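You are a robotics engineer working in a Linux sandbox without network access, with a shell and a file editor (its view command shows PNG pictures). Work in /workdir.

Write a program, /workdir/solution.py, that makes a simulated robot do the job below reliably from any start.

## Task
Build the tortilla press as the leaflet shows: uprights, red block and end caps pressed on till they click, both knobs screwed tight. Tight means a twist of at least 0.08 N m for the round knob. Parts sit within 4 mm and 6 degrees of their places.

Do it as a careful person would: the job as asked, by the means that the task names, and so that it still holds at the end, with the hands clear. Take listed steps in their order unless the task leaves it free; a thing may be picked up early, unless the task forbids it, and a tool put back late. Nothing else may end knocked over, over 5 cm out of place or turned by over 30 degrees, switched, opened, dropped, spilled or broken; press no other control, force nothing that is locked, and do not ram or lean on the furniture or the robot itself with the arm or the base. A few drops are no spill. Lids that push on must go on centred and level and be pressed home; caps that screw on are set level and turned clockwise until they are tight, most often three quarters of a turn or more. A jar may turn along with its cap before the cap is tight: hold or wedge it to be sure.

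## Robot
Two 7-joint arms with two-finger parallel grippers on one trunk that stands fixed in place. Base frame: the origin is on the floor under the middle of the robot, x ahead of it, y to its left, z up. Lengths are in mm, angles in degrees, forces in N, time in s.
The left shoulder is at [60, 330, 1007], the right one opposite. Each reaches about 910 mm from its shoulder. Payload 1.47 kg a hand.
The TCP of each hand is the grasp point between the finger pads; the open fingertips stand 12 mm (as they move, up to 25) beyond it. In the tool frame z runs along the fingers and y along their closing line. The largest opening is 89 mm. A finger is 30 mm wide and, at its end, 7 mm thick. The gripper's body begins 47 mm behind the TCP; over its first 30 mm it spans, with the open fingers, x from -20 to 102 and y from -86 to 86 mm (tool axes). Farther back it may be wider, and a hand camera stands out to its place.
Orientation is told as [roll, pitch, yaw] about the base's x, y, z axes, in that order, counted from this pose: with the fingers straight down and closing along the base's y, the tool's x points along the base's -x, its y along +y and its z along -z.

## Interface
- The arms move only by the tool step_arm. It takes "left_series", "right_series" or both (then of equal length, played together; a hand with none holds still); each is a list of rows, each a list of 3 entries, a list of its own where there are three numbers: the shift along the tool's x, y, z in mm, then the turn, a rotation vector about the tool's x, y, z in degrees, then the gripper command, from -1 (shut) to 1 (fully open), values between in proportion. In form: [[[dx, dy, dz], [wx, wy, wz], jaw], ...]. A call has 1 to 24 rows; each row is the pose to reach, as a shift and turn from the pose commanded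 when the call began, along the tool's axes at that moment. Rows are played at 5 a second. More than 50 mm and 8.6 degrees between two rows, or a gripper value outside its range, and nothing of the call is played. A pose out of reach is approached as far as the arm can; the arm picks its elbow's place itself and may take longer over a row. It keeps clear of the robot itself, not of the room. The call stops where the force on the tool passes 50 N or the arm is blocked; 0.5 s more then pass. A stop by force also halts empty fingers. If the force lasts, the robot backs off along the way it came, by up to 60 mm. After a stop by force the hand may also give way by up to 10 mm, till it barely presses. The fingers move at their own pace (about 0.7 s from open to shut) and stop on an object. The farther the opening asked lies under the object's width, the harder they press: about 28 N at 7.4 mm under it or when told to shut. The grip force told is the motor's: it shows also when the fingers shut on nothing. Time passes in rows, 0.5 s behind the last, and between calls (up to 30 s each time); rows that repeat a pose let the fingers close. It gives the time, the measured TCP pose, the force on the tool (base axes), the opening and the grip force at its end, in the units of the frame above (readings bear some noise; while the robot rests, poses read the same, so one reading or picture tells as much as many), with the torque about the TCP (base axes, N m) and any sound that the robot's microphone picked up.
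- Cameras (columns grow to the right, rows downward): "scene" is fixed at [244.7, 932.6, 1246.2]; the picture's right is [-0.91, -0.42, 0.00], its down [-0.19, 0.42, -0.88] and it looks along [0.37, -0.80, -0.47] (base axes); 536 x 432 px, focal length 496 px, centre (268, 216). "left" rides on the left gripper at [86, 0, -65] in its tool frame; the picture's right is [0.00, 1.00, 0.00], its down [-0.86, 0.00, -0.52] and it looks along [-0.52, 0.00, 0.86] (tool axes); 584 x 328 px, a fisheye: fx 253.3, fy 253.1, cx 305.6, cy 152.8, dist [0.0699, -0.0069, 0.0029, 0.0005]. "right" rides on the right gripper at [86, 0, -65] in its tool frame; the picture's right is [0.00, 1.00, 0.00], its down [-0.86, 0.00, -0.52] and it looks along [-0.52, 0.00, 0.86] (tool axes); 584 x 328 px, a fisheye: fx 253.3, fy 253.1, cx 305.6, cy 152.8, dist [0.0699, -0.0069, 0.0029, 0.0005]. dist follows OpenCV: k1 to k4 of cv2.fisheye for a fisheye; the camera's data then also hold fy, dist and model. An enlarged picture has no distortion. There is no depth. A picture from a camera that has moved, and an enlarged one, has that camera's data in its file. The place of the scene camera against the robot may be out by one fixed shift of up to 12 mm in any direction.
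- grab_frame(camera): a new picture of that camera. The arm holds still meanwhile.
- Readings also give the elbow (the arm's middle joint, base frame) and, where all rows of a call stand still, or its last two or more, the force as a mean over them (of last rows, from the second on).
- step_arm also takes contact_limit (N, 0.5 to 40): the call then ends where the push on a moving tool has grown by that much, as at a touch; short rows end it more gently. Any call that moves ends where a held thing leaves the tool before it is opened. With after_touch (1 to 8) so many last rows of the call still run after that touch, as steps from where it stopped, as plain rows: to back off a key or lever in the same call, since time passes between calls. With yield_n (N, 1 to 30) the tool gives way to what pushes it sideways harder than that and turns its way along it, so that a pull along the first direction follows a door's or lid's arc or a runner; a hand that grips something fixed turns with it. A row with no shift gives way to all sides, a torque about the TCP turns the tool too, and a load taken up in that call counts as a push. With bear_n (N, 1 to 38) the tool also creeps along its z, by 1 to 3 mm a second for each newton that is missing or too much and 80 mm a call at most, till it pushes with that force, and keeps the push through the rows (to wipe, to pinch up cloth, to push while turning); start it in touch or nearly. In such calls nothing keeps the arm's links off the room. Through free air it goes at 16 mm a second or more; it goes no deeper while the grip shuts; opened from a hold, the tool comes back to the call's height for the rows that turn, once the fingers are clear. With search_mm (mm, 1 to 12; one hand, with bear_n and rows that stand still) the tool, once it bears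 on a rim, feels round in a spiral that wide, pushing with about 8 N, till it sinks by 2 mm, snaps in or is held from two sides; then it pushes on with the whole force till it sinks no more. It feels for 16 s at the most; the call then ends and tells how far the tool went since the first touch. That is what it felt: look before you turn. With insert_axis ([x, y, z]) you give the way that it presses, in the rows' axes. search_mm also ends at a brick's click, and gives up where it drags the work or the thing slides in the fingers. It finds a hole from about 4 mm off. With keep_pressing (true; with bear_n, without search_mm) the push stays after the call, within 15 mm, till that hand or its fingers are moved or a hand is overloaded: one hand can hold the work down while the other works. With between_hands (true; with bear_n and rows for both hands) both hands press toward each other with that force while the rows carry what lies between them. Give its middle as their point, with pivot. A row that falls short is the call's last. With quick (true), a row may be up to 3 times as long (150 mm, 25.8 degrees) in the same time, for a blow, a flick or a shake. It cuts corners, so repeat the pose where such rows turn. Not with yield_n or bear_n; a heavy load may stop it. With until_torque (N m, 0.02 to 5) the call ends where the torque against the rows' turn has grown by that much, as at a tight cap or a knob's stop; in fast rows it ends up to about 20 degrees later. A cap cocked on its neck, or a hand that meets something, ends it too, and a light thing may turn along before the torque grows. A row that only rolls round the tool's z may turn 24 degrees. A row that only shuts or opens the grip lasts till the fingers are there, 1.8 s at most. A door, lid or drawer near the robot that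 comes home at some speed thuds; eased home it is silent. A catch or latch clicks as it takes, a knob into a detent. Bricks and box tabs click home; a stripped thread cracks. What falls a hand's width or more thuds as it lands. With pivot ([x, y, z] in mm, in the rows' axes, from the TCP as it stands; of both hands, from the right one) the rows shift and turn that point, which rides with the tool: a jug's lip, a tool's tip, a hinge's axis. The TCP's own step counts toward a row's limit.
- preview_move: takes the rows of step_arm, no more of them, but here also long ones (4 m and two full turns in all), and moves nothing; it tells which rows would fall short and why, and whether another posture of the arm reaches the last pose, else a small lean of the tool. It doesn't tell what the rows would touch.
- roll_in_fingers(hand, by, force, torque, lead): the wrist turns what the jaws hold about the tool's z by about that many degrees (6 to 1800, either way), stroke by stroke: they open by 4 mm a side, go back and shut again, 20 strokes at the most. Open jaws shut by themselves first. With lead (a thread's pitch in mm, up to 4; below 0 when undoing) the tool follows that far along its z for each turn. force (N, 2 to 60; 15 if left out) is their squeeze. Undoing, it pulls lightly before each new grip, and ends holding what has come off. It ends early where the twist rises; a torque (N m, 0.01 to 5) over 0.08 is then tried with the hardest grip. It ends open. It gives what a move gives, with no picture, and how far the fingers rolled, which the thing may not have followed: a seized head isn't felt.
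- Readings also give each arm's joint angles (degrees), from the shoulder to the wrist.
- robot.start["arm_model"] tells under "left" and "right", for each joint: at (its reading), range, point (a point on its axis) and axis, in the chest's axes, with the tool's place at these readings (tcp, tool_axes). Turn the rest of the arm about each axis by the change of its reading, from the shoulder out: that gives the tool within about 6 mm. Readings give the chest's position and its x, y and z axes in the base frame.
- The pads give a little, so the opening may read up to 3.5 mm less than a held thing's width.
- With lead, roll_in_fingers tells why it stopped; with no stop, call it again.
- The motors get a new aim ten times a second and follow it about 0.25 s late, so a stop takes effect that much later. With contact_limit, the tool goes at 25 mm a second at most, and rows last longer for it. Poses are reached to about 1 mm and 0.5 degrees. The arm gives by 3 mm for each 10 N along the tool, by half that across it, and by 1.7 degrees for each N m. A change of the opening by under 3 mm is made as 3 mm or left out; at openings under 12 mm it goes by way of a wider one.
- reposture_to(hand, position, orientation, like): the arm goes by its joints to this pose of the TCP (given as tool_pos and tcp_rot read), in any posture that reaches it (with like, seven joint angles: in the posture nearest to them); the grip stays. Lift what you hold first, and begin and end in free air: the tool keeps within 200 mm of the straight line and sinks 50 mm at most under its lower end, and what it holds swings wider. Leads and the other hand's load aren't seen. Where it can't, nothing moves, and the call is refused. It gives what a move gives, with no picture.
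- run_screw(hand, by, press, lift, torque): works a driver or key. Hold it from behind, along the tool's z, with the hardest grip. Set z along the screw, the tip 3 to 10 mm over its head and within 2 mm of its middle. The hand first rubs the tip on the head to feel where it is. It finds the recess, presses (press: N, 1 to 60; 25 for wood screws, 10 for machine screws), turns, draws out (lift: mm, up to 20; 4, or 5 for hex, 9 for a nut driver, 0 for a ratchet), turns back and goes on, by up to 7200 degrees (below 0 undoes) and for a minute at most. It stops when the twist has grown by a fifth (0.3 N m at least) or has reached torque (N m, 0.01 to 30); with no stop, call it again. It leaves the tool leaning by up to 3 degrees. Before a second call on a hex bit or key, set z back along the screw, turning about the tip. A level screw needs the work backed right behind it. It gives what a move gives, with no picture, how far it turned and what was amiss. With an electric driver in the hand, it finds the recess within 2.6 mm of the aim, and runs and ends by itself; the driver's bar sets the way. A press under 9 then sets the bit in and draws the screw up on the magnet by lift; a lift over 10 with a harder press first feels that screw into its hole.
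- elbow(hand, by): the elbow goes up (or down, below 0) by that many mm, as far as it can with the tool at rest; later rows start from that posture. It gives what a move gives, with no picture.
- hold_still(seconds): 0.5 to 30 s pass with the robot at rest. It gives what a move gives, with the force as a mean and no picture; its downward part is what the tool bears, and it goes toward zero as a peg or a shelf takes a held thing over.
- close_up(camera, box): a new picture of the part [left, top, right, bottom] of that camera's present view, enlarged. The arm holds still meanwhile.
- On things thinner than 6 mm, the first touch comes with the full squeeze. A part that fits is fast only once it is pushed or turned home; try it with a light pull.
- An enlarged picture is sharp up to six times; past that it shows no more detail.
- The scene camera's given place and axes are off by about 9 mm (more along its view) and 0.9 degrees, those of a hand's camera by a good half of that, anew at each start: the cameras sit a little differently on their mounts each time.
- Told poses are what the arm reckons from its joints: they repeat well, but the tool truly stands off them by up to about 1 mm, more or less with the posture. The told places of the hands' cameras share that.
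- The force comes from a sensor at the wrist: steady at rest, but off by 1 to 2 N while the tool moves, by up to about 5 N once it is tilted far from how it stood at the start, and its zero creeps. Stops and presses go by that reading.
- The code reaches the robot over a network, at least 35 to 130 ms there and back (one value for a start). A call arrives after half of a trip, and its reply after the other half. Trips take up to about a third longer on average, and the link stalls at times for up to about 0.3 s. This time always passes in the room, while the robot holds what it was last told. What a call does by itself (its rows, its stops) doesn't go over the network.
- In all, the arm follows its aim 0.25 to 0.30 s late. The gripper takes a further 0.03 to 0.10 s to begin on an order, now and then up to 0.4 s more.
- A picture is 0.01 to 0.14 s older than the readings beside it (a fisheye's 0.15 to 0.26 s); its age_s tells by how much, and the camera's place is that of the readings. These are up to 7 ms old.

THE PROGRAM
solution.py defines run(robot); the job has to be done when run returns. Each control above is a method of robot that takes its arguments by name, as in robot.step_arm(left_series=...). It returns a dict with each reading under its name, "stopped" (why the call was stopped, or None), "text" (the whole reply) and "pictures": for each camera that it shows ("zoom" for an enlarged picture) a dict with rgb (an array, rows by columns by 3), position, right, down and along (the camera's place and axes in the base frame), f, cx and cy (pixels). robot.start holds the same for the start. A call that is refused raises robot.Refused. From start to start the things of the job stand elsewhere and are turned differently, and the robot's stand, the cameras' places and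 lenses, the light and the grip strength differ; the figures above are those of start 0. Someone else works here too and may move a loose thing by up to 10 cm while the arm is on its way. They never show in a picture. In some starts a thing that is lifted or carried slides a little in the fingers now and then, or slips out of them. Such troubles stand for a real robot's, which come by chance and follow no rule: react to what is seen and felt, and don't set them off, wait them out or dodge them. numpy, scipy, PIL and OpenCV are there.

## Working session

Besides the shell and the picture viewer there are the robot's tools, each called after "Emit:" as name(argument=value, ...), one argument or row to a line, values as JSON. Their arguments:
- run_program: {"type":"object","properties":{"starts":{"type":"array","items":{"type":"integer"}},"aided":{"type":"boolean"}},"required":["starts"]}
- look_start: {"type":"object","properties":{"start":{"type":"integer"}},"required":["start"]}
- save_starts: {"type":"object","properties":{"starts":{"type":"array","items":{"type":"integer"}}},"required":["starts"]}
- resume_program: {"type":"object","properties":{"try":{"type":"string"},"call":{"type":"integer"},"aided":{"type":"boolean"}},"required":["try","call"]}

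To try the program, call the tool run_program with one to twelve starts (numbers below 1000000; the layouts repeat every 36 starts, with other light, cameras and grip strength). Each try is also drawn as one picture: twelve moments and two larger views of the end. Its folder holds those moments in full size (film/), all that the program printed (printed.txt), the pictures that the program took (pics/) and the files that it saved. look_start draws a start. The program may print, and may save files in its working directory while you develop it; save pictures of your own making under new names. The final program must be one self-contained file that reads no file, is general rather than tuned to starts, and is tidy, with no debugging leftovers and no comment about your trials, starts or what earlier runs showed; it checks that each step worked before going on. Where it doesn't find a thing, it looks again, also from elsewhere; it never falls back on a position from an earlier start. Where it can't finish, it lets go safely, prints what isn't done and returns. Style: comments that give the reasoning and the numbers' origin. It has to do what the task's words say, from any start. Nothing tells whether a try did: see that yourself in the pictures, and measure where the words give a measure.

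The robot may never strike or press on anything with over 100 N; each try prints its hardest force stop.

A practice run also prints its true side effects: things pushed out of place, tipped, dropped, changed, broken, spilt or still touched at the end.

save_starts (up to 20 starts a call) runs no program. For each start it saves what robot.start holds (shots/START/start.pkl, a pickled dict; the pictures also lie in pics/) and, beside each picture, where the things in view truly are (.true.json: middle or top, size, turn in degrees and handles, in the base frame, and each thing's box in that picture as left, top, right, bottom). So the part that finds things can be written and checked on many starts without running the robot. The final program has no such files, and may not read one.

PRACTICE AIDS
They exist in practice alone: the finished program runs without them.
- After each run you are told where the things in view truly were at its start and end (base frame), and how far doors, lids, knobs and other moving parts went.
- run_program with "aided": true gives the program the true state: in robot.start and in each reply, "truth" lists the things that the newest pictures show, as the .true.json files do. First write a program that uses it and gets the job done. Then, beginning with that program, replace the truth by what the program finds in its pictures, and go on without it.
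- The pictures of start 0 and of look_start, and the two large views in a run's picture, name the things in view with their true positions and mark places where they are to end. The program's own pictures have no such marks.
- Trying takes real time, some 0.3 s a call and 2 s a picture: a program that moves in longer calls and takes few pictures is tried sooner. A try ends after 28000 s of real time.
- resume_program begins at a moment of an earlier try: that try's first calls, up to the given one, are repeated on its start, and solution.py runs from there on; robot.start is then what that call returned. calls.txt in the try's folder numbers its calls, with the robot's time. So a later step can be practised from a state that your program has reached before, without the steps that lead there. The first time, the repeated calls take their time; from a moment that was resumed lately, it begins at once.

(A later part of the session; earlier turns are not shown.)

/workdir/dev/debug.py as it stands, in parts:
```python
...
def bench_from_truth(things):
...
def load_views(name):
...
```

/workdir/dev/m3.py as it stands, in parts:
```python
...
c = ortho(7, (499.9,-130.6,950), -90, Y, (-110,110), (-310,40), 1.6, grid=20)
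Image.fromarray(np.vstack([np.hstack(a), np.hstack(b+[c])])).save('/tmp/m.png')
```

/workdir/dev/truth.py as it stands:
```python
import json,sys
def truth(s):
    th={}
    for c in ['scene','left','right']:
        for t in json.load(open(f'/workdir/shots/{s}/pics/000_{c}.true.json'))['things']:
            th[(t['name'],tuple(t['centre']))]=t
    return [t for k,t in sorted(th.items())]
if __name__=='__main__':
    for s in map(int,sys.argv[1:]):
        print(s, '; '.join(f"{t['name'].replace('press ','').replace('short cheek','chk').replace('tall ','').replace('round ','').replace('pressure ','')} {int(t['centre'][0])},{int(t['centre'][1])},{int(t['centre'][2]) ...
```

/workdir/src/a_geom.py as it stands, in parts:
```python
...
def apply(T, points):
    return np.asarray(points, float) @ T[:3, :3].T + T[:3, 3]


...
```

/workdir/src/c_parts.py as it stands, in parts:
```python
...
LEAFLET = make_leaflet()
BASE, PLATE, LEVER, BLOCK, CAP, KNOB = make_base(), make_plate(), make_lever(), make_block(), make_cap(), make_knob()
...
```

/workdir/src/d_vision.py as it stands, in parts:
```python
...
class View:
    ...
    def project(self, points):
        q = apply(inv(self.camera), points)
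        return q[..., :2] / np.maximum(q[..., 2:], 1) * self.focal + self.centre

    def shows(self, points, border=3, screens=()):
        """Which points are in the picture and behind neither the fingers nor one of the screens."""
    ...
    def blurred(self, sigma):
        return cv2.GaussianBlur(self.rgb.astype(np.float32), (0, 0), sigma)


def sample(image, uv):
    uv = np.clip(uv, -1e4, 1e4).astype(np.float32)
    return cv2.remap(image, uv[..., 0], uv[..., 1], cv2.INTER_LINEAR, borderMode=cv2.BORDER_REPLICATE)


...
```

Emit:
run_program(
  starts=[3,4,5,7,9,12,13,14,15,18,21,23],
  aided=true,
)

```text
start 3: the program ran to its end; ended at 7 s after 5 calls; force stops 0; side effects: none; picture: runs/014_start3/film.png
truly, at the start (base frame, mm): press base middle [578.0, 80.0, 757.0], turned -6.0 degrees; press plate middle [610.0, 499.0, 769.0], turned 35.0 degrees; press lever middle [510.0, -434.0, 766.0], turned 142.0 degrees; long pin middle [599.0, -197.0, 760.0], turned -90.0 degrees; short pin middle [592.0, -251.0, 760.0], turned -90.0 degrees; short cheek middle [414.0, 483.0, 756.0], turned -4.0 degrees; short cheek middle [411.0, 355.0, 757.0], turned -4.0 degrees; tall post middle [738.0, -310.0, 759.0], turned -61.0 degrees; tall post middle [654.0, -132.0, 749.0], turned -78.0 degrees; pressure block middle [670.0, 294.0, 769.0], turned -2.0 degrees; red end cap middle [474.0, -197.0, 760.0], turned -90.0 degrees; red end cap middle [474.0, -251.0, 760.0], turned -90.0 degrees; round knob middle [635.0, 346.0, 766.0], turned 12.0 degrees; round knob middle [470.0, 322.0, 766.0], turned 114.0 degrees; press plate board middle [583.0, 385.0, 750.0], turned -92.0 degrees; cork rest middle [670.0, 294.0, 758.0], turned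 -92.0 degrees
truly, at the end (base frame, mm): press base middle [578.0, 80.0, 757.0], turned -6.0 degrees; press plate middle [610.0, 499.0, 769.0], turned 35.0 degrees; press lever middle [510.0, -434.0, 766.0], turned 142.0 degrees; long pin middle [599.0, -197.0, 760.0], turned -90.0 degrees; short pin middle [592.0, -251.0, 760.0], turned -90.0 degrees; short cheek middle [414.0, 483.0, 756.0], turned -4.0 degrees; short cheek middle [411.0, 355.0, 757.0], turned -4.0 degrees; tall post middle [738.0, -310.0, 759.0], turned -61.0 degrees; tall post middle [654.0, -132.0, 749.0], turned -78.0 degrees; pressure block middle [670.0, 294.0, 769.0], turned -2.0 degrees; red end cap middle [474.0, -197.0, 760.0], turned -90.0 degrees; red end cap middle [474.0, -251.0, 760.0], turned -90.0 degrees; round knob middle [635.0, 346.0, 766.0], turned 12.0 degrees; round knob middle [470.0, 322.0, 766.0], turned 114.0 degrees; cork rest middle [670.0, 294.0, 758.0], turned -92.0 degrees; press lever board middle [590.0, -285.0, 750.0], turned -90.0 degrees

start 4: the program ran to its end; ended at 8 s after 5 calls; force stops 0; side effects: none; picture: runs/014_start4/film.png
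truly, at the start (base frame, mm): press base middle [572.0, 37.0, 757.0], turned 105.0 degrees; press plate middle [640.0, 480.0, 769.0], turned -6.0 degrees; press lever middle [500.0, -437.0, 763.0], turned -18.0 degrees; long pin middle [605.0, -196.0, 760.0], turned -93.0 degrees; short pin middle [595.0, -249.0, 760.0], turned -93.0 degrees; short cheek middle [430.0, 414.0, 759.0], turned -5.0 degrees; short cheek middle [493.0, 330.0, 759.0], turned 157.0 degrees; tall post middle [766.0, -267.0, 756.0], turned -2.0 degrees; tall post middle [769.0, -129.0, 755.0], turned -23.0 degrees; pressure block middle [417.0, 309.0, 756.0], turned -155.0 degrees; red end cap middle [480.0, -189.0, 760.0], turned -93.0 degrees; red end cap middle [477.0, -243.0, 760.0], turned -93.0 degrees; round knob middle [455.0, 502.0, 766.0], turned -40.0 degrees; round knob middle [827.0, 291.0, 753.0], turned -153.0 degrees; press lever board middle [591.0, -283.0, 750.0], turned -93.0 degrees; press plate board middle [590.0, 385.0, 750.0], turned -90.0 degrees
truly, at the end (base frame, mm): press base middle [572.0, 37.0, 757.0], turned 105.0 degrees; press plate middle [640.0, 480.0, 769.0], turned -6.0 degrees; press lever middle [500.0, -437.0, 763.0], turned -18.0 degrees; long pin middle [605.0, -196.0, 760.0], turned -93.0 degrees; short pin middle [595.0, -249.0, 760.0], turned -93.0 degrees; short cheek middle [430.0, 414.0, 759.0], turned -5.0 degrees; short cheek middle [493.0, 330.0, 759.0], turned 157.0 degrees; tall post middle [766.0, -267.0, 756.0], turned -2.0 degrees; tall post middle [769.0, -129.0, 755.0], turned -23.0 degrees; pressure block middle [417.0, 309.0, 756.0], turned -155.0 degrees; red end cap middle [480.0, -189.0, 760.0], turned -93.0 degrees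; red end cap middle [477.0, -243.0, 760.0], turned -93.0 degrees; round knob middle [455.0, 502.0, 766.0], turned -40.0 degrees; round knob middle [827.0, 291.0, 753.0], turned -153.0 degrees; press lever board middle [591.0, -283.0, 750.0], turned -93.0 degrees; cork rest middle [680.0, 298.0, 758.0], turned -90.0 degrees

start 5: the program ran to its end; ended at 74 s after 59 calls; force stops 0; side effects: none; picture: runs/014_start5/film.png
truly, at the start (base frame, mm): press base middle [545.0, -38.0, 757.0], turned -5.0 degrees; press plate middle [654.0, 387.0, 769.0], turned -30.0 degrees; press lever middle [489.0, -454.0, 768.0], turned 162.0 degrees; long pin middle [558.0, -312.0, 760.0], turned -92.0 degrees; short pin middle [549.0, -366.0, 760.0], turned -92.0 degrees; short cheek middle [366.0, 327.0, 756.0], turned -1.0 degrees; short cheek middle [455.0, 345.0, 759.0], turned 171.0 degrees; tall post middle [786.0, -409.0, 749.0], turned 75.0 degrees; tall post middle [775.0, -355.0, 749.0], turned 80.0 degrees; pressure block middle [630.0, 198.0, 769.0], turned 0.0 degrees; red end cap middle [433.0, -307.0, 760.0], turned -92.0 degrees; red end cap middle [431.0, -361.0, 760.0], turned -92.0 degrees; round knob middle [522.0, 218.0, 766.0], turned 75.0 degrees; round knob middle [713.0, 217.0, 757.0], turned 89.0 degrees; press plate board middle [540.0, 285.0, 750.0], turned -90.0 degrees; cork rest middle [630.0, 198.0, 758.0], turned -90.0 degrees
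truly, at the end (base frame, mm): press base middle [545.0, -38.0, 757.0], turned -5.0 degrees; press plate middle [654.0, 387.0, 769.0], turned -30.0 degrees; press lever middle [489.0, -454.0, 768.0], turned 162.0 degrees; long pin middle [558.0, -312.0, 760.0], turned -92.0 degrees; short pin middle [549.0, -366.0, 760.0], turned -92.0 degrees; short cheek middle [366.0, 327.0, 756.0], turned -1.0 degrees; short cheek middle [455.0, 345.0, 759.0], turned 171.0 degrees; tall post middle [786.0, -409.0, 749.0], turned 75.0 degrees; tall post middle [775.0, -355.0, 749.0], turned 80.0 degrees; pressure block middle [630.0, 198.0, 769.0], turned 0.0 degrees; red end cap middle [433.0, -307.0, 760.0], turned -92.0 degrees; red end cap middle [431.0, -361.0, 760.0], turned -92.0 degrees; round knob middle [522.0, 218.0, 766.0], turned 75.0 degrees; round knob middle [713.0, 217.0, 757.0], turned 89.0 degrees; press lever board middle [546.0, -400.0, 750.0], turned -92.0 degrees; press plate board middle [540.0, 285.0, 750.0], turned -90.0 degrees

start 7: the program ran to its end; ended at 85 s after 59 calls; force stops 0; side effects: none; picture: runs/014_start7/film.png
truly, at the start (base frame, mm): press base middle [640.0, 4.0, 757.0], turned 75.0 degrees; press plate middle [707.0, 443.0, 769.0], turned -179.0 degrees; press lever middle [599.0, -425.0, 768.0], turned 166.0 degrees; long pin middle [643.0, -267.0, 760.0], turned -90.0 degrees; short pin middle [637.0, -321.0, 760.0], turned -90.0 degrees; short cheek middle [725.0, 322.0, 759.0], turned 148.0 degrees; short cheek middle [487.0, 255.0, 759.0], turned -108.0 degrees; tall post middle [833.0, -278.0, 755.0], turned 132.0 degrees; tall post middle [772.0, -201.0, 749.0], turned -105.0 degrees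; pressure block middle [730.0, 248.0, 769.0], turned 0.0 degrees; red end cap middle [518.0, -267.0, 760.0], turned -90.0 degrees; red end cap middle [519.0, -321.0, 760.0], turned -90.0 degrees; round knob middle [480.0, 317.0, 766.0], turned -150.0 degrees; round knob middle [560.0, 474.0, 756.0], turned -70.0 degrees; press plate board middle [640.0, 335.0, 750.0], turned -90.0 degrees; press lever board middle [635.0, -355.0, 750.0], turned -90.0 degrees
truly, at the end (base frame, mm): press base middle [640.0, 4.0, 757.0], turned 75.0 degrees; press plate middle [707.0, 443.0, 769.0], turned -179.0 degrees; press lever middle [599.0, -425.0, 768.0], turned 166.0 degrees; long pin middle [643.0, -267.0, 760.0], turned -90.0 degrees; short pin middle [637.0, -321.0, 760.0], turned -90.0 degrees; short cheek middle [725.0, 322.0, 759.0], turned 148.0 degrees; short cheek middle [487.0, 255.0, 759.0], turned -108.0 degrees; tall post middle [833.0, -278.0, 755.0], turned 132.0 degrees; tall post middle [772.0, -201.0, 749.0], turned -105.0 degrees; pressure block middle [730.0, 248.0, 769.0], turned 0.0 degrees; red end cap middle [518.0, -267.0, 760.0], turned -90.0 degrees; red end cap middle [519.0, -321.0, 760.0], turned -90.0 degrees; round knob middle [480.0, 317.0, 766.0], turned -150.0 degrees; round knob middle [560.0, 474.0, 756.0], turned -70.0 degrees; press lever board middle [635.0, -355.0, 750.0], turned -90.0 degrees; press leaflet middle [934.0, -20.0, 873.0], turned -90.0 degrees

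start 9: the program ran to its end; ended at 83 s after 60 calls; force stops 0; side effects: none; picture: runs/014_start9/film.png
truly, at the start (base frame, mm): press base middle [642.0, 4.0, 757.0], turned -125.0 degrees; press plate middle [682.0, 365.0, 769.0], turned 0.0 degrees; press lever middle [658.0, -470.0, 768.0], turned 113.0 degrees; long pin middle [659.0, -252.0, 760.0], turned -92.0 degrees; short pin middle [650.0, -305.0, 760.0], turned -92.0 degrees; short cheek middle [469.0, 461.0, 756.0], turned 124.0 degrees; short cheek middle [559.0, 349.0, 759.0], turned 179.0 degrees; tall post middle [847.0, -273.0, 749.0], turned 12.0 degrees; tall post middle [834.0, -393.0, 754.0], turned 171.0 degrees; pressure block middle [615.0, 480.0, 756.0], turned -28.0 degrees; red end cap middle [534.0, -247.0, 760.0], turned -92.0 degrees; red end cap middle [532.0, -301.0, 760.0], turned -92.0 degrees; round knob middle [800.0, 255.0, 766.0], turned 170.0 degrees; round knob middle [604.0, 247.0, 766.0], turned -162.0 degrees; press plate board middle [640.0, 335.0, 750.0], turned -90.0 degrees; cork rest middle [730.0, 248.0, 758.0], turned -90.0 degrees
truly, at the end (base frame, mm): press base middle [642.0, 4.0, 757.0], turned -125.0 degrees; press plate middle [682.0, 365.0, 769.0], turned 0.0 degrees; press lever middle [658.0, -470.0, 768.0], turned 113.0 degrees; long pin middle [659.0, -252.0, 760.0], turned -92.0 degrees; short pin middle [650.0, -305.0, 760.0], turned -92.0 degrees; short cheek middle [469.0, 461.0, 756.0], turned 124.0 degrees; short cheek middle [559.0, 349.0, 759.0], turned 179.0 degrees; tall post middle [847.0, -273.0, 749.0], turned 12.0 degrees; tall post middle [834.0, -393.0, 754.0], turned 171.0 degrees; pressure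 block middle [615.0, 480.0, 756.0], turned -28.0 degrees; red end cap middle [534.0, -247.0, 760.0], turned -92.0 degrees; red end cap middle [532.0, -301.0, 760.0], turned -92.0 degrees; round knob middle [800.0, 255.0, 766.0], turned 170.0 degrees; round knob middle [604.0, 247.0, 766.0], turned -162.0 degrees; press lever board middle [646.0, -339.0, 750.0], turned -92.0 degrees; press leaflet middle [960.0, -17.0, 873.0], turned -92.0 degrees

start 12: the program ran to its end; ended at 82 s after 59 calls; force stops 0; side effects: none; picture: runs/014_start12/film.png
truly, at the start (base frame, mm): press base middle [606.0, 17.0, 757.0], turned -177.0 degrees; press plate middle [665.0, 443.0, 769.0], turned 172.0 degrees; press lever middle [551.0, -462.0, 768.0], turned 89.0 degrees; long pin middle [587.0, -246.0, 760.0], turned -89.0 degrees; short pin middle [580.0, -300.0, 760.0], turned -89.0 degrees; short cheek middle [542.0, 246.0, 759.0], turned -112.0 degrees; short cheek middle [416.0, 381.0, 756.0], turned 0.0 degrees; tall post middle [668.0, -305.0, 759.0], turned -171.0 degrees; tall post middle [818.0, -300.0, 749.0], turned -17.0 degrees; pressure block middle [680.0, 248.0, 769.0], turned 0.0 degrees; red end cap middle [462.0, -247.0, 760.0], turned -89.0 degrees; red end cap middle [462.0, -301.0, 760.0], turned -89.0 degrees; round knob middle [452.0, 247.0, 766.0], turned -46.0 degrees; round knob middle [498.0, 318.0, 766.0], turned 170.0 degrees; press lever board middle [579.0, -334.0, 750.0], turned -89.0 degrees; press plate board middle [590.0, 335.0, 750.0], turned -90.0 degrees
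truly, at the end (base frame, mm): press base middle [606.0, 17.0, 757.0], turned -177.0 degrees; press plate middle [665.0, 443.0, 769.0], turned 172.0 degrees; press lever middle [551.0, -462.0, 768.0], turned 89.0 degrees; long pin middle [587.0, -246.0, 760.0], turned -89.0 degrees; short pin middle [580.0, -300.0, 760.0], turned -89.0 degrees; short cheek middle [542.0, 246.0, 759.0], turned -112.0 degrees; short cheek middle [416.0, 381.0, 756.0], turned 0.0 degrees; tall post middle [668.0, -305.0, 759.0], turned -171.0 degrees; tall post middle [818.0, -300.0, 749.0], turned -17.0 degrees; pressure block middle [680.0, 248.0, 769.0], turned 0.0 degrees; red end cap middle [462.0, -247.0, 760.0], turned -89.0 degrees; red end cap middle [462.0, -301.0, 760.0], turned -89.0 degrees; round knob middle [452.0, 247.0, 766.0], turned -46.0 degrees; round knob middle [498.0, 318.0, 766.0], turned 170.0 degrees; press lever board middle [579.0, -334.0, 750.0], turned -89.0 degrees; press leaflet middle [910.0, 22.0, 873.0], turned -89.0 degrees

start 13: the program ran to its end; ended at 80 s after 61 calls; force stops 0; side effects: none; picture: runs/014_start13/film.png
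truly, at the start (base frame, mm): press base middle [523.0, -119.0, 757.0], turned -120.0 degrees; press plate middle [582.0, 265.0, 769.0], turned 0.0 degrees; press lever middle [530.0, -551.0, 768.0], turned -45.0 degrees; long pin middle [547.0, -349.0, 760.0], turned -91.0 degrees; short pin middle [540.0, -403.0, 760.0], turned -91.0 degrees; short cheek middle [455.0, 266.0, 759.0], turned -12.0 degrees; short cheek middle [497.0, 151.0, 759.0], turned -4.0 degrees; tall post middle [702.0, -361.0, 806.0], turned 100.0 degrees; tall post middle [762.0, -442.0, 749.0], turned -117.0 degrees; pressure block middle [630.0, 148.0, 769.0], turned 0.0 degrees; red end cap middle [422.0, -348.0, 760.0], turned -91.0 degrees; red end cap middle [422.0, -402.0, 760.0], turned -91.0 degrees; round knob middle [428.0, 408.0, 756.0], turned 142.0 degrees; round knob middle [570.0, 372.0, 756.0], turned -104.0 degrees; press plate board middle [540.0, 235.0, 750.0], turned -90.0 degrees; cork rest middle [630.0, 148.0, 758.0], turned -90.0 degrees
truly, at the end (base frame, mm): press base middle [523.0, -119.0, 757.0], turned -120.0 degrees; press plate middle [582.0, 265.0, 769.0], turned 0.0 degrees; press lever middle [530.0, -551.0, 768.0], turned -45.0 degrees; long pin middle [547.0, -349.0, 760.0], turned -91.0 degrees; short pin middle [540.0, -403.0, 760.0], turned -91.0 degrees; short cheek middle [455.0, 266.0, 759.0], turned -12.0 degrees; short cheek middle [497.0, 151.0, 759.0], turned -4.0 degrees; tall post middle [702.0, -361.0, 806.0], turned 100.0 degrees; tall post middle [762.0, -442.0, 749.0], turned -117.0 degrees; pressure block middle [630.0, 148.0, 769.0], turned 0.0 degrees; red end cap middle [422.0, -348.0, 760.0], turned -91.0 degrees; red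 end cap middle [422.0, -402.0, 760.0], turned -91.0 degrees; round knob middle [428.0, 408.0, 756.0], turned 142.0 degrees; round knob middle [570.0, 372.0, 756.0], turned -104.0 degrees; press lever board middle [537.0, -437.0, 750.0], turned -91.0 degrees; press plate board middle [540.0, 235.0, 750.0], turned -90.0 degrees

start 14: the program ran to its end; ended at 86 s after 63 calls; force stops 0; side effects: none; picture: runs/014_start14/film.png
truly, at the start (base frame, mm): press base middle [582.0, -77.0, 757.0], turned -63.0 degrees; press plate middle [672.0, 358.0, 768.0], turned -178.0 degrees; press lever middle [625.0, -515.0, 768.0], turned 169.0 degrees; long pin middle [585.0, -353.0, 760.0], turned -87.0 degrees; short pin middle [581.0, -407.0, 760.0], turned -87.0 degrees; short cheek middle [425.0, 295.0, 759.0], turned 15.0 degrees; short cheek middle [528.0, 280.0, 759.0], turned -5.0 degrees; tall post middle [658.0, -292.0, 754.0], turned -76.0 degrees; tall post middle [660.0, -392.0, 759.0], turned 168.0 degrees; pressure block middle [680.0, 141.0, 769.0], turned 0.0 degrees; red end cap middle [460.0, -360.0, 760.0], turned -87.0 degrees; red end cap middle [463.0, -414.0, 760.0], turned -87.0 degrees; round knob middle [793.0, 205.0, 756.0], turned -18.0 degrees; round knob middle [437.0, 233.0, 766.0], turned 151.0 degrees; press plate board middle [590.0, 227.0, 750.0], turned -90.0 degrees; cork rest middle [680.0, 141.0, 758.0], turned -90.0 degrees
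truly, at the end (base frame, mm): press base middle [582.0, -77.0, 757.0], turned -63.0 degrees; press plate middle [672.0, 358.0, 768.0], turned -178.0 degrees; press lever middle [625.0, -515.0, 768.0], turned 169.0 degrees; long pin middle [585.0, -353.0, 760.0], turned -87.0 degrees; short pin middle [581.0, -407.0, 760.0], turned -87.0 degrees; short cheek middle [425.0, 295.0, 759.0], turned 15.0 degrees; short cheek middle [528.0, 280.0, 759.0], turned -5.0 degrees; tall post middle [658.0, -292.0, 754.0], turned -76.0 degrees; tall post middle [660.0, -392.0, 759.0], turned 168.0 degrees; pressure block middle [680.0, 141.0, 769.0], turned 0.0 degrees; red end cap middle [460.0, -360.0, 760.0], turned -87.0 degrees; red end cap middle [463.0, -414.0, 760.0], turned -87.0 degrees; round knob middle [793.0, 205.0, 756.0], turned -18.0 degrees; round knob middle [437.0, 233.0, 766.0], turned 151.0 degrees; press lever board middle [581.0, -441.0, 750.0], turned -87.0 degrees; press leaflet middle [923.0, -32.0, 873.0], turned -100.0 degrees
truly, parts that move: brown carton back bottom flap turns from 90 (shut) to 0 (open) degrees: 0 at the start, 0 to 0 on the way, 0 at the end; brown carton right bottom flap turns from 90 (shut) to 0 (open) degrees: -0 at the start, -0 to -0 on the way, -0 at the end

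start 15: the program ran to its end; ended at 87 s after 61 calls; force stops 0; side effects: none; picture: runs/014_start15/film.png
truly, at the start (base frame, mm): press base middle [668.0, 83.0, 757.0], turned 6.0 degrees; press plate middle [682.0, 415.0, 769.0], turned 0.0 degrees; press lever middle [710.0, -425.0, 767.0], turned 59.0 degrees; long pin middle [644.0, -195.0, 760.0], turned -89.0 degrees; short pin middle [637.0, -249.0, 760.0], turned -89.0 degrees; short cheek middle [480.0, 331.0, 759.0], turned -167.0 degrees; short cheek middle [467.0, 465.0, 757.0], turned -25.0 degrees; tall post middle [841.0, -270.0, 755.0], turned -76.0 degrees; tall post middle [670.0, -141.0, 755.0], turned 82.0 degrees; pressure block middle [650.0, 291.0, 766.0], turned -170.0 degrees; red end cap middle [519.0, -197.0, 760.0], turned -89.0 degrees; red end cap middle [519.0, -251.0, 760.0], turned -89.0 degrees; round knob middle [535.0, 503.0, 766.0], turned -12.0 degrees; round knob middle [854.0, 352.0, 756.0], turned -90.0 degrees; press plate board middle [640.0, 385.0, 750.0], turned -90.0 degrees; cork rest middle [730.0, 298.0, 758.0], turned -90.0 degrees
truly, at the end (base frame, mm): press base middle [668.0, 83.0, 757.0], turned 6.0 degrees; press plate middle [682.0, 415.0, 769.0], turned 0.0 degrees; press lever middle [710.0, -425.0, 767.0], turned 59.0 degrees; long pin middle [644.0, -195.0, 760.0], turned -89.0 degrees; short pin middle [637.0, -249.0, 760.0], turned -89.0 degrees; short cheek middle [480.0, 331.0, 759.0], turned -167.0 degrees; short cheek middle [467.0, 465.0, 757.0], turned -25.0 degrees; tall post middle [841.0, -270.0, 755.0], turned -76.0 degrees; tall post middle [670.0, -141.0, 755.0], turned 82.0 degrees; pressure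 block middle [650.0, 291.0, 766.0], turned -170.0 degrees; red end cap middle [519.0, -197.0, 760.0], turned -89.0 degrees; red end cap middle [519.0, -251.0, 760.0], turned -89.0 degrees; round knob middle [535.0, 503.0, 766.0], turned -12.0 degrees; round knob middle [854.0, 352.0, 756.0], turned -90.0 degrees; press lever board middle [636.0, -283.0, 750.0], turned -89.0 degrees; press leaflet middle [986.0, 73.0, 873.0], turned -98.0 degrees

start 18: the program ran to its end; ended at 80 s after 60 calls; force stops 0; side effects: none; picture: runs/014_start18/film.png
truly, at the start (base frame, mm): press base middle [625.0, -6.0, 757.0], turned -92.0 degrees; press plate middle [681.0, 417.0, 769.0], turned -66.0 degrees; press lever middle [593.0, -431.0, 768.0], turned -12.0 degrees; long pin middle [641.0, -245.0, 760.0], turned -85.0 degrees; short pin middle [639.0, -299.0, 760.0], turned -85.0 degrees; short cheek middle [555.0, 380.0, 759.0], turned 165.0 degrees; short cheek middle [476.0, 405.0, 759.0], turned 176.0 degrees; tall post middle [837.0, -363.0, 754.0], turned -162.0 degrees; tall post middle [859.0, -290.0, 749.0], turned -156.0 degrees; pressure block middle [799.0, 243.0, 766.0], turned -97.0 degrees; red end cap middle [517.0, -256.0, 760.0], turned -85.0 degrees; red end cap middle [521.0, -310.0, 760.0], turned -85.0 degrees; round knob middle [514.0, 297.0, 766.0], turned -88.0 degrees; round knob middle [638.0, 245.0, 766.0], turned 46.0 degrees; press lever board middle [640.0, -333.0, 750.0], turned -85.0 degrees; press plate board middle [640.0, 335.0, 750.0], turned -90.0 degrees
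truly, at the end (base frame, mm): press base middle [625.0, -6.0, 757.0], turned -92.0 degrees; press plate middle [681.0, 417.0, 769.0], turned -66.0 degrees; press lever middle [593.0, -431.0, 768.0], turned -12.0 degrees; long pin middle [641.0, -245.0, 760.0], turned -85.0 degrees; short pin middle [639.0, -299.0, 760.0], turned -85.0 degrees; short cheek middle [555.0, 380.0, 759.0], turned 165.0 degrees; short cheek middle [476.0, 405.0, 759.0], turned 176.0 degrees; tall post middle [837.0, -363.0, 754.0], turned -162.0 degrees; tall post middle [859.0, -290.0, 749.0], turned -156.0 degrees; pressure block middle [799.0, 243.0, 766.0], turned -97.0 degrees; red end cap middle [517.0, -256.0, 760.0], turned -85.0 degrees; red end cap middle [521.0, -310.0, 760.0], turned -85.0 degrees; round knob middle [514.0, 297.0, 766.0], turned -88.0 degrees; round knob middle [638.0, 245.0, 766.0], turned 46.0 degrees; press lever board middle [640.0, -333.0, 750.0], turned -85.0 degrees; press plate board middle [640.0, 335.0, 750.0], turned -90.0 degrees

start 21: the program ran to its end; ended at 80 s after 60 calls; force stops 0; side effects: none; picture: runs/014_start21/film.png
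truly, at the start (base frame, mm): press base middle [461.0, -6.0, 757.0], turned 159.0 degrees; press plate middle [504.0, 313.0, 769.0], turned -178.0 degrees; press lever middle [558.0, -534.0, 764.0], turned -7.0 degrees; long pin middle [494.0, -302.0, 760.0], turned -87.0 degrees; short pin middle [490.0, -356.0, 760.0], turned -87.0 degrees; short cheek middle [358.0, 234.0, 759.0], turned 63.0 degrees; short cheek middle [641.0, 284.0, 759.0], turned -21.0 degrees; tall post middle [663.0, -347.0, 756.0], turned -178.0 degrees; tall post middle [699.0, -295.0, 796.0], turned 103.0 degrees; pressure block middle [687.0, 225.0, 754.0], turned -85.0 degrees; red end cap middle [369.0, -309.0, 760.0], turned -87.0 degrees; red end cap middle [372.0, -363.0, 760.0], turned -87.0 degrees; round knob middle [340.0, 191.0, 766.0], turned 66.0 degrees; round knob middle [422.0, 429.0, 756.0], turned 115.0 degrees; press plate board middle [490.0, 285.0, 750.0], turned -90.0 degrees; cork rest middle [580.0, 198.0, 758.0], turned -90.0 degrees
truly, at the end (base frame, mm): press base middle [461.0, -6.0, 757.0], turned 159.0 degrees; press plate middle [504.0, 313.0, 769.0], turned -178.0 degrees; press lever middle [558.0, -534.0, 764.0], turned -7.0 degrees; long pin middle [494.0, -302.0, 760.0], turned -87.0 degrees; short pin middle [490.0, -356.0, 760.0], turned -87.0 degrees; short cheek middle [358.0, 234.0, 759.0], turned 63.0 degrees; short cheek middle [641.0, 284.0, 759.0], turned -21.0 degrees; tall post middle [663.0, -347.0, 756.0], turned -178.0 degrees; tall post middle [699.0, -295.0, 796.0], turned 103.0 degrees; pressure block middle [687.0, 225.0, 754.0], turned -85.0 degrees; red end cap middle [369.0, -309.0, 760.0], turned -87.0 degrees; red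 end cap middle [372.0, -363.0, 760.0], turned -87.0 degrees; round knob middle [340.0, 191.0, 766.0], turned 66.0 degrees; round knob middle [422.0, 429.0, 756.0], turned 115.0 degrees; press lever board middle [490.0, -390.0, 750.0], turned -87.0 degrees; press plate board middle [490.0, 285.0, 750.0], turned -90.0 degrees

start 23: the program ran to its end; ended at 77 s after 59 calls; force stops 0; side effects: none; picture: runs/014_start23/film.png
truly, at the start (base frame, mm): press base middle [710.0, -12.0, 757.0], turned -175.0 degrees; press plate middle [808.0, 383.0, 769.0], turned -17.0 degrees; press lever middle [739.0, -473.0, 768.0], turned 176.0 degrees; long pin middle [700.0, -299.0, 760.0], turned -88.0 degrees; short pin middle [695.0, -353.0, 760.0], turned -88.0 degrees; short cheek middle [561.0, 420.0, 756.0], turned -124.0 degrees; short cheek middle [617.0, 331.0, 759.0], turned 133.0 degrees; tall post middle [726.0, -252.0, 755.0], turned -91.0 degrees; tall post middle [880.0, -376.0, 755.0], turned 19.0 degrees; pressure block middle [546.0, 325.0, 766.0], turned 2.0 degrees; red end cap middle [575.0, -304.0, 760.0], turned -88.0 degrees; red end cap middle [577.0, -358.0, 760.0], turned -88.0 degrees; round knob middle [567.0, 241.0, 766.0], turned 136.0 degrees; round knob middle [719.0, 207.0, 766.0], turned 69.0 degrees; press plate board middle [690.0, 285.0, 750.0], turned -90.0 degrees
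truly, at the end (base frame, mm): press base middle [710.0, -12.0, 757.0], turned -175.0 degrees; press plate middle [808.0, 383.0, 769.0], turned -17.0 degrees; press lever middle [739.0, -473.0, 768.0], turned 176.0 degrees; long pin middle [700.0, -299.0, 760.0], turned -88.0 degrees; short pin middle [695.0, -353.0, 760.0], turned -88.0 degrees; short cheek middle [561.0, 420.0, 756.0], turned -124.0 degrees; short cheek middle [617.0, 331.0, 759.0], turned 133.0 degrees; tall post middle [726.0, -252.0, 755.0], turned -91.0 degrees; tall post middle [880.0, -376.0, 755.0], turned 19.0 degrees; pressure block middle [546.0, 325.0, 766.0], turned 2.0 degrees; red end cap middle [575.0, -304.0, 760.0], turned -88.0 degrees; red end cap middle [577.0, -358.0, 760.0], turned -88.0 degrees; round knob middle [567.0, 241.0, 766.0], turned 136.0 degrees; round knob middle [719.0, 207.0, 766.0], turned 69.0 degrees; press lever board middle [694.0, -387.0, 750.0], turned -88.0 degrees; press leaflet middle [1015.0, -76.0, 873.0], turned -96.0 degrees
```

```bash
cd /workdir; for r in runs/014*; do echo $r; cut -c1-120 $r/log.txt; done
```

```text
runs/014_start12
calibrate left [605.9  16.6 774.4][   0.     0.1 -176.8] 0.88 [0.48, 4.3, 2.99, 0.14, -0.14, -0.42]
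calibrate right [607.   17.2 775.1][  -0.     0.1 -176.9] 0.90 [4.04, -3.01, -5.11, -0.2, 0.12, 0.37]
runs/014_start13
travel: reposture None (np.float64(31.099837048636466), np.float64(3.8659980313682056))
calibrate left [ 522.4 -119.1  772.2][  -0.     0.2 -119.9] 0.90 [-6.12, -0.08, 1.2, -0.5, 0.29, 1.1]
calibrate right [ 523.1 -120.   775.6][  -0.1    0.  -120. ] 0.87 [-2.53, 1.09, -0.52, 0.53, -0.76, 0.44]
runs/014_start14
calibrate left [583.7 -77.3 774.5][  0.   -0.  -63.2] 0.87 [1.42, -2.13, 7.63, 0.2, -0.26, 0.15]
calibrate right [581.2 -75.9 775.2][ -0.1   0.1 -62.7] 0.89 [4.99, -0.3, -0.46, 0.3, 0.05, -0.35]
runs/014_start15
travel: reposture None (np.float64(179.9487779271145), np.float64(14.965682123692263))
calibrate left [668.5  82.9 774.9][ 0.  -0.1  6. ] 0.84 [8.28, 4.34, 13.92, -0.19, -0.2, -0.29]
calibrate right [668.7  83.2 774.4][ 0.1 -0.   6.1] 0.90 [0.23, 0.12, -2.13, 0.29, -0.26, -0.37]
runs/014_start18
calibrate left [624.6  -5.2 775.2][ -0.1   0.  -91.6] 0.86 [0.19, 0.28, -0.58, 0.33, 0.05, -0.16]
calibrate right [624.   -6.2 775.4][ -0.1  -0.  -91.8] 0.87 [-0.56, 5.07, 2.83, 0.0, 0.4, 0.02]
runs/014_start21
calibrate left [461.6  -4.7 773.8][  0.    0.  159.7] 0.86 [2.9, -0.99, 2.53, 0.21, 0.56, -0.48]
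calibrate right [460.6  -6.  775.5][  0.   -0.  159.7] 0.91 [2.17, -1.66, 4.77, -0.1, 0.24, -0.25]
runs/014_start23
calibrate left [709.7 -12.7 774.7][   0.1    0.1 -175.5] 0.89 [-2.8, -6.69, 0.32, 0.04, 0.05, -0.04]
calibrate right [709.8 -11.2 774.4][  -0.     0.1 -175.4] 0.91 [-3.35, 0.31, 7.52, -0.17, -0.2, -0.14]
runs/014_start3
Traceback (most recent call last):
  File "solution.py", line 1419, in run
    views += hands.calibrate(arm)
             ~~~~~~~~~~~~~~~^^^^^
  File "solution.py", line 1074, in calibrate
    views = [self.look_from(arm, middle, 175, distance, toward + arm.sign * bearing, slant)
             ~~~~~~~~~~~~~~^^^^^^^^^^^^^^^^^^^^^^^^^^^^^^^^^^^^^^^^^^^^^^^^^^^^^^^^^^^^^^^^
  File "solution.py", line 1067, in look_from
    self.go(arm, T)
    ~~~~~~~^^^^^^^^
  File "solution.py", line 1043, in go
    travel(self.bench, arm, T)
    ~~~~~~^^^^^^^^^^^^^^^^^^^^
  File "solution.py", line 843, in travel
    raise Trouble(f"the {arm.side} hand did not get to its place ({stopped or 'out of reach'})")
<run_path>.Trouble: the left hand did not get to its place (out of reach)

runs/014_start4
Traceback (most recent call last):
  File "solution.py", line 1419, in run
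    views += hands.calibrate(arm)
             ~~~~~~~~~~~~~~~^^^^^
  File "solution.py", line 1074, in calibrate
    views = [self.look_from(arm, middle, 175, distance, toward + arm.sign * bearing, slant)
             ~~~~~~~~~~~~~~^^^^^^^^^^^^^^^^^^^^^^^^^^^^^^^^^^^^^^^^^^^^^^^^^^^^^^^^^^^^^^^^
  File "solution.py", line 1067, in look_from
    self.go(arm, T)
    ~~~~~~~^^^^^^^^
  File "solution.py", line 1043, in go
    travel(self.bench, arm, T)
    ~~~~~~^^^^^^^^^^^^^^^^^^^^
  File "solution.py", line 843, in travel
    raise Trouble(f"the {arm.side} hand did not get to its place ({stopped or 'out of reach'})")
<run_path>.Trouble: the left hand did not get to its place (out of reach)

runs/014_start5
calibrate left [545.  -37.6 774. ][ 0.  -0.  -5.5] 0.90 [3.46, -3.55, 3.59, 0.22, -0.18, -0.06]
calibrate right [544.3 -36.6 775.4][ 0.1  0.1 -4.9] 0.87 [-1.83, -0.27, -5.46, -0.01, -0.31, -0.62]
runs/014_start7
calibrate left [640.    3.2 773.5][ 0.1 -0.1 74.6] 0.86 [3.92, -0.36, -0.36, -0.03, 0.01, -0.22]
calibrate right [640.3   3.5 774.9][-0.  -0.1 74.6] 0.92 [-0.59, 2.2, 4.17, -0.1, 0.17, 0.18]
runs/014_start9
calibrate left [642.    4.8 775. ][   0.     0.2 -124.5] 0.92 [-1.57, -1.99, -2.09, -0.23, 0.24, -0.14]
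calibrate right [642.4   4.2 776.2][  -0.     0.2 -124.7] 0.88 [-5.06, -3.25, 9.07, -0.57, 0.12, 0.33]
```

```bash
cd /workdir
short(){ sed -E 's/F=\[[^]]*\] M=\[[^]]*\] //; s/ g=[0-9.]*//' ; }; tail -3 runs/014_start3/calls_log.txt | short; for s in 13 15; do grep -B3 -A2 reposture runs/014_start$s/calls_log.txt | grep -v -e hold_still -e close_up| short | cut -c1-330; done
```

```text
#3 t=6.6 hold_still {'seconds': 0.5}
#4 t=6.6 close_up {'camera': 'left', 'box': [63, 123, 428, 139]}
#5 t=7.4 step_arm {'left_series': 3} l p=[475.6, 92.8, 1041.4] r=[0.0, 0.0, 17.2] o=88.8 q=[-106, -94, 40, 97, 88, 140, 175] || left hand out of reach, approached as far as the arm can: row 1 (row 1: joint 7 at its end (1 is at the shoulder); short by 30.0 mm and 4.0 degrees)
#6 t=9.6 step_arm {'left_series': 6} l p=[507.4, -88.5, 1034.8] r=[-0.7, -12.7, 3.2] o=88.9 q=[176, -51, -92, 79, -63, 92, -102] || left hand out of reach, approached as far as the arm can: row 6 (row 6: joint 1 at its end (1 is at the shoulder); short by 31.0 mm and 4.0 degrees)
#7 t=12.6 reposture_to {'hand': 'left', 'position': [513.45, -119.0, 1034.17], 'orientation': [-0.0, -15.0, 0.0]} l p=[513.5, -119.1, 1033.9] r=[0.1, -15.0, -0.1] o=88.9 q=[68, 26, -26, 77, 1, 68, -135]
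#6 t=9.7 step_arm {'left_series': 6} l p=[479.6, 97.2, 1040.4] r=[0.1, -0.3, 17.8] o=88.8 q=[-106, -94, 40, 97, 88, 140, 176] || left hand out of reach, approached as far as the arm can: row 2 (row 2: joint 7 at its end (1 is at the shoulder); short by 34.0 mm and 3.0 degrees)
#7 t=17.3 reposture_to {'hand': 'left', 'position': [658.77, 80.53, 1041.4], 'orientation': [0.0, -15.0, 15.0]} l p=[659.1, 80.5, 1041.4] r=[-0.1, -15.0, 14.8] o=88.8 q=[-111, -69, 76, 70, 72, 95, -172]
#8 t=18.1 step_arm {'left_series': 1} l p=[658.4, 81.2, 1033.9] r=[-0.1, -15.0, 15.4] o=88.8 q=[-110, -70, 76, 71, 72, 94, -172]
```

```bash
cd /workdir; cat > dev/lib.py <<'E'
import sys, glob, pickle, time, os
os.environ.setdefault("OPENBLAS_NUM_THREADS", "1")
sys.path.insert(0, '/workdir/dev')
from truth import truth
_text = "".join(open(f).read() for f in sorted(glob.glob('/workdir/src/*.py'))) + open('/workdir/dev/debug.py').read()
open('/tmp/_all.py', 'w').write(_text)
exec(compile(_text, '/tmp/_all.py', 'exec'))
SURVEYS = {int(f.split('start')[1].split('/')[0]): f for f in sorted(glob.glob('/workdir/runs/*/survey.pkl'))}
def log(*a): print(" ".join(np.array2string(x, precision=1, suppress_small=True) if isinstance(x, np.ndarray) else f"{x:.2f}" if isinstance(x, float) else str(x) for x in a))
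E
cat > dev/t_col.py <<'E'
exec(open('/workdir/dev/lib.py').read())
import matplotlib; matplotlib.use('Agg'); import matplotlib.pyplot as plt
pts = {}
for n, f in SURVEYS.items():
    views, d = load_views(f); bench = bench_from_truth(truth(n))
    for side in ('left', 'right'):
        vs = [v for v in views[1:] if v.arm.side == side]
        white = np.median([sample(v.blurred(3), v.project(d['press'][None, :3, 3])[None])[0, 0] for v in vs[:4]], 0)
        white /= white.mean()
        for v in vs[4:]:
            im = v.blurred(1.5) / white
            woody = (im[..., 0] > 1.25 * im[..., 2]) & (im[..., 1] > 0.6 * im[..., 0])
            level = np.median(im[woody][:, 0])
            def add(name, P):
                P = P[v.shows(P)]
                if len(P): pts.setdefault(name, []).append(sample(im, v.project(P)[None])[0] / level)
            for t in bench.things:
                if t.shape in (LEAFLET,): continue
                for c, s in t.shape.spots.items():
                    s = s[(s[:, 3:6] @ t.T[:3, :3].T)[:, 2] > 0.7]
                    if c != 'hole' and not (c=='steel' and t.shape in (PLATE, LEVER)): add(c, apply(t.T, s[:, :3]))
                if t.shape is LEVER: add('lever', apply(t.T, [(x, 0, 13) for x in (-60, 0, 60)]))
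            b = d['press'][:3, 3]
            add('table', np.array([(b[0] + x, b[1] + y, 740) for x in range(-100, 250, 30) for y in (-640, -600, -190, 190, 560)], float)[::2])
        print(n, side, white.round(2), round(level), end='; ')
fig, ax = plt.subplots(1, 2, figsize=(16, 7))
for (k, p), c in zip(sorted(pts.items()), ['k', 'saddlebrown', 'g', 'c', 'r', 'b', 'm', 'gold']):
    p = np.concatenate(p); ax[0].plot(p[:, 1] / p[:, 0], p[:, 2] / p[:, 0], '.', ms=3, c=c, label=k); ax[1].plot(p[:, 1] / p[:, 0], p[:, 0], '.', ms=3, c=c)
ax[0].legend(); ax[0].set_xlabel('g/r'); ax[0].set_ylabel('b/r'); ax[1].set_ylabel('r'); plt.tight_layout(); plt.savefig('/tmp/m.png', dpi=85)
E
python3 dev/t_col.py
```

```text
Traceback (most recent call last):
  File "/workdir/dev/t_col.py", line 2, in <module>
    import matplotlib; matplotlib.use('Agg'); import matplotlib.pyplot as plt
    ^^^^^^^^^^^^^^^^^
ModuleNotFoundError: No module named 'matplotlib'
```

View /tmp/m.png

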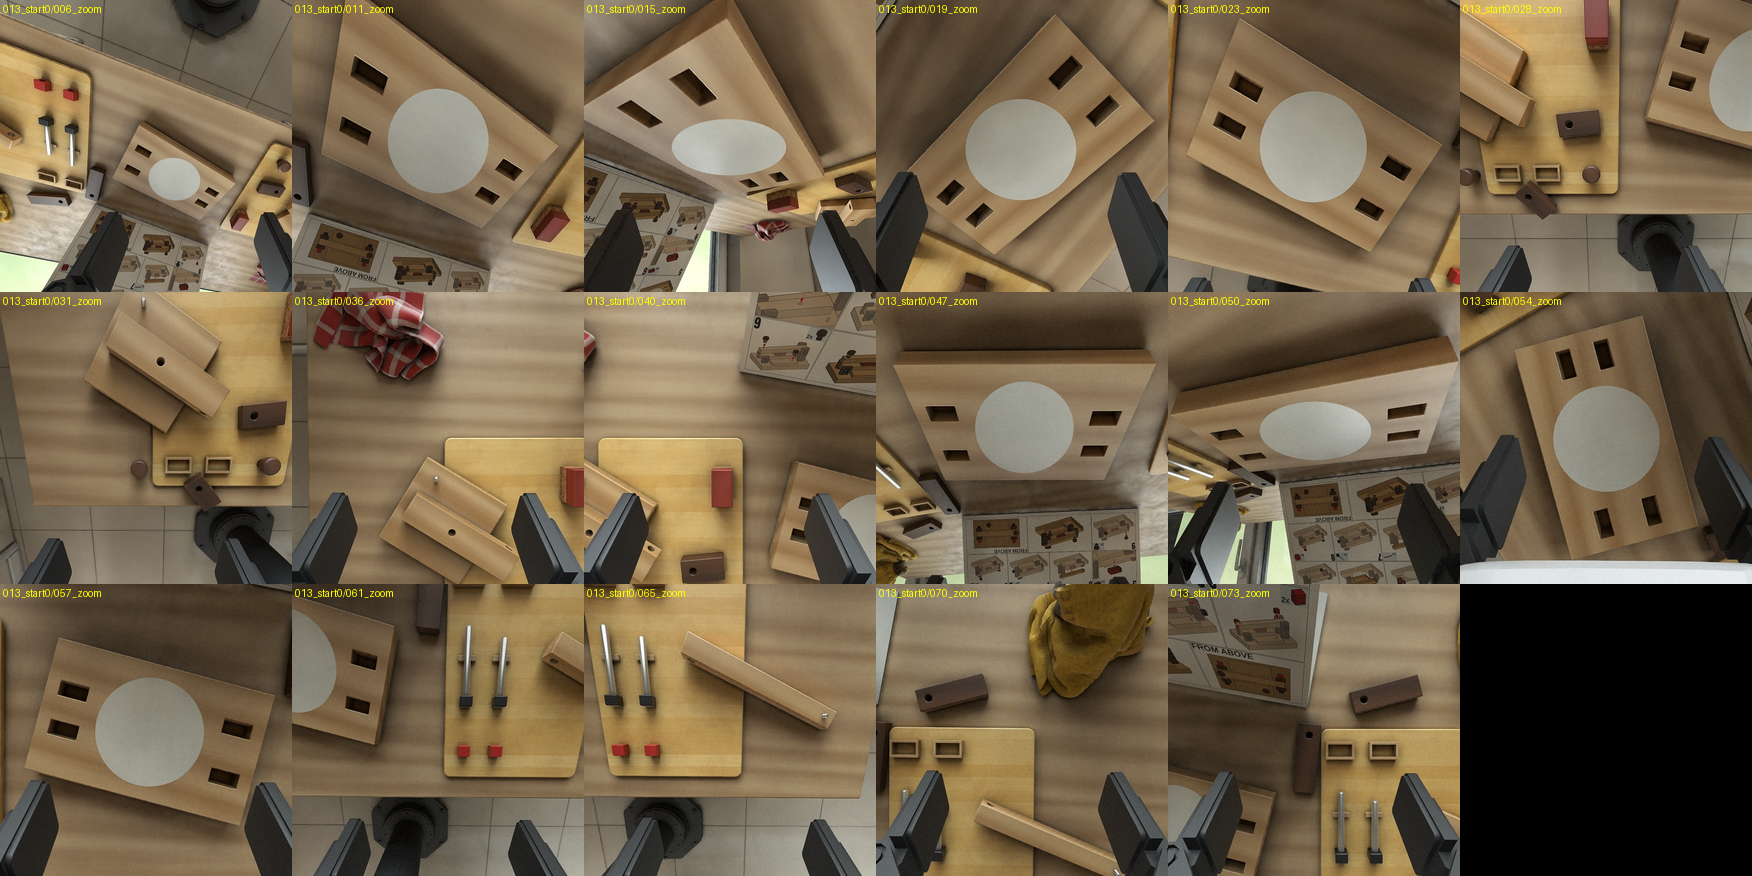

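```bash
cd /workdir; python3 - <<'E'
s=open('dev/t_col.py').read()
s=s.replace("import matplotlib; matplotlib.use('Agg'); import matplotlib.pyplot as plt\n","")
s=s[:s.index("fig, ax")]+'''print()
for k, p in sorted(pts.items()):
    p = np.concatenate(p); r, g, b = p.T
    print(f"{k:7s}", len(p), *[f" {n} " + np.array2string(np.percentile(x, (3, 15, 50, 85, 97)), precision=2, suppress_small=True) for n, x in (("hue", (g - b) / np.maximum(r - b, 0.03)), ("sat", (r - b) / r), ("r", r))])
'''
open('dev/t_col.py','w').write(s)
E
python3 dev/t_col.py
```

```text
0 left [1.04 1.02 0.94] 147; 0 right [1.03 1.02 0.94] 112; 1 left [1.07 1.02 0.91] 122; 1 right [1.05 1.02 0.93] 127; 12 left [1.12 1.03 0.85] 108; 12 right [1.08 1.04 0.88] 115; 13 left [1.08 1.02 0.9 ] 119; 13 right [1.06 1.03 0.91] 141; 14 left [1.03 1.02 0.95] 124; 14 right [1.01 1.02 0.96] 142; 15 left [1.02 1.02 0.95] 127; 15 right [1.02 1.03 0.95] 149; 18 left [1.08 1.03 0.88] 143; 18 right [1.08 1.02 0.9 ] 146; 21 left [1.07 1.02 0.91] 102; 21 right [1.09 1.02 0.89] 140; 23 left [1.07 1.02 0.91] 118; 23 right [1.06 1.03 0.91] 115; 5 left [1.1  1.02 0.88] 131; 5 right [1.12 1.03 0.85] 114; 7 left [1.08 1.01 0.91] 110; 7 right [1.07 1.03 0.9 ] 139; 9 left [1.08 1.01 0.91] 129; 9 right [1.07 1.01 0.92] 127; 
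black   348  hue [-0.84 -0.64 -0.4  -0.03  0.42]  sat [-0.11 -0.09 -0.05  0.03  0.12]  r [0.21 0.24 0.28 0.31 0.35]
brown   539  hue [0.1  0.23 0.33 0.37 0.39]  sat [0.14 0.22 0.41 0.49 0.55]  r [0.35 0.41 0.52 0.63 0.74]
lever   99  hue [0.52 0.53 0.55 0.57 0.57]  sat [0.3  0.34 0.37 0.39 0.41]  r [1.07 1.1  1.15 1.24 1.43]
pale    292  hue [-0.2  -0.01  0.25  0.53  0.73]  sat [-0.01 -0.    0.01  0.02  0.03]  r [1.05 1.15 1.23 1.32 1.39]
red     411  hue [0.01 0.04 0.06 0.11 0.14]  sat [0.4  0.65 0.75 0.79 0.81]  r [0.71 0.87 0.99 1.09 1.32]
steel   552  hue [-5.07 -1.88  0.52  0.59  0.61]  sat [-0.15 -0.07  0.1   0.26  0.33]  r [0.73 0.79 0.9  1.25 1.58]
table   672  hue [0.46 0.5  0.52 0.55 0.61]  sat [0.26 0.3  0.34 0.39 0.5 ]  r [0.56 0.84 0.97 1.06 1.28]
yellow  2706  hue [0.37 0.53 0.6  0.64 0.66]  sat [0.35 0.42 0.47 0.52 0.56]  r [0.48 0.91 1.17 1.31 1.53]
```

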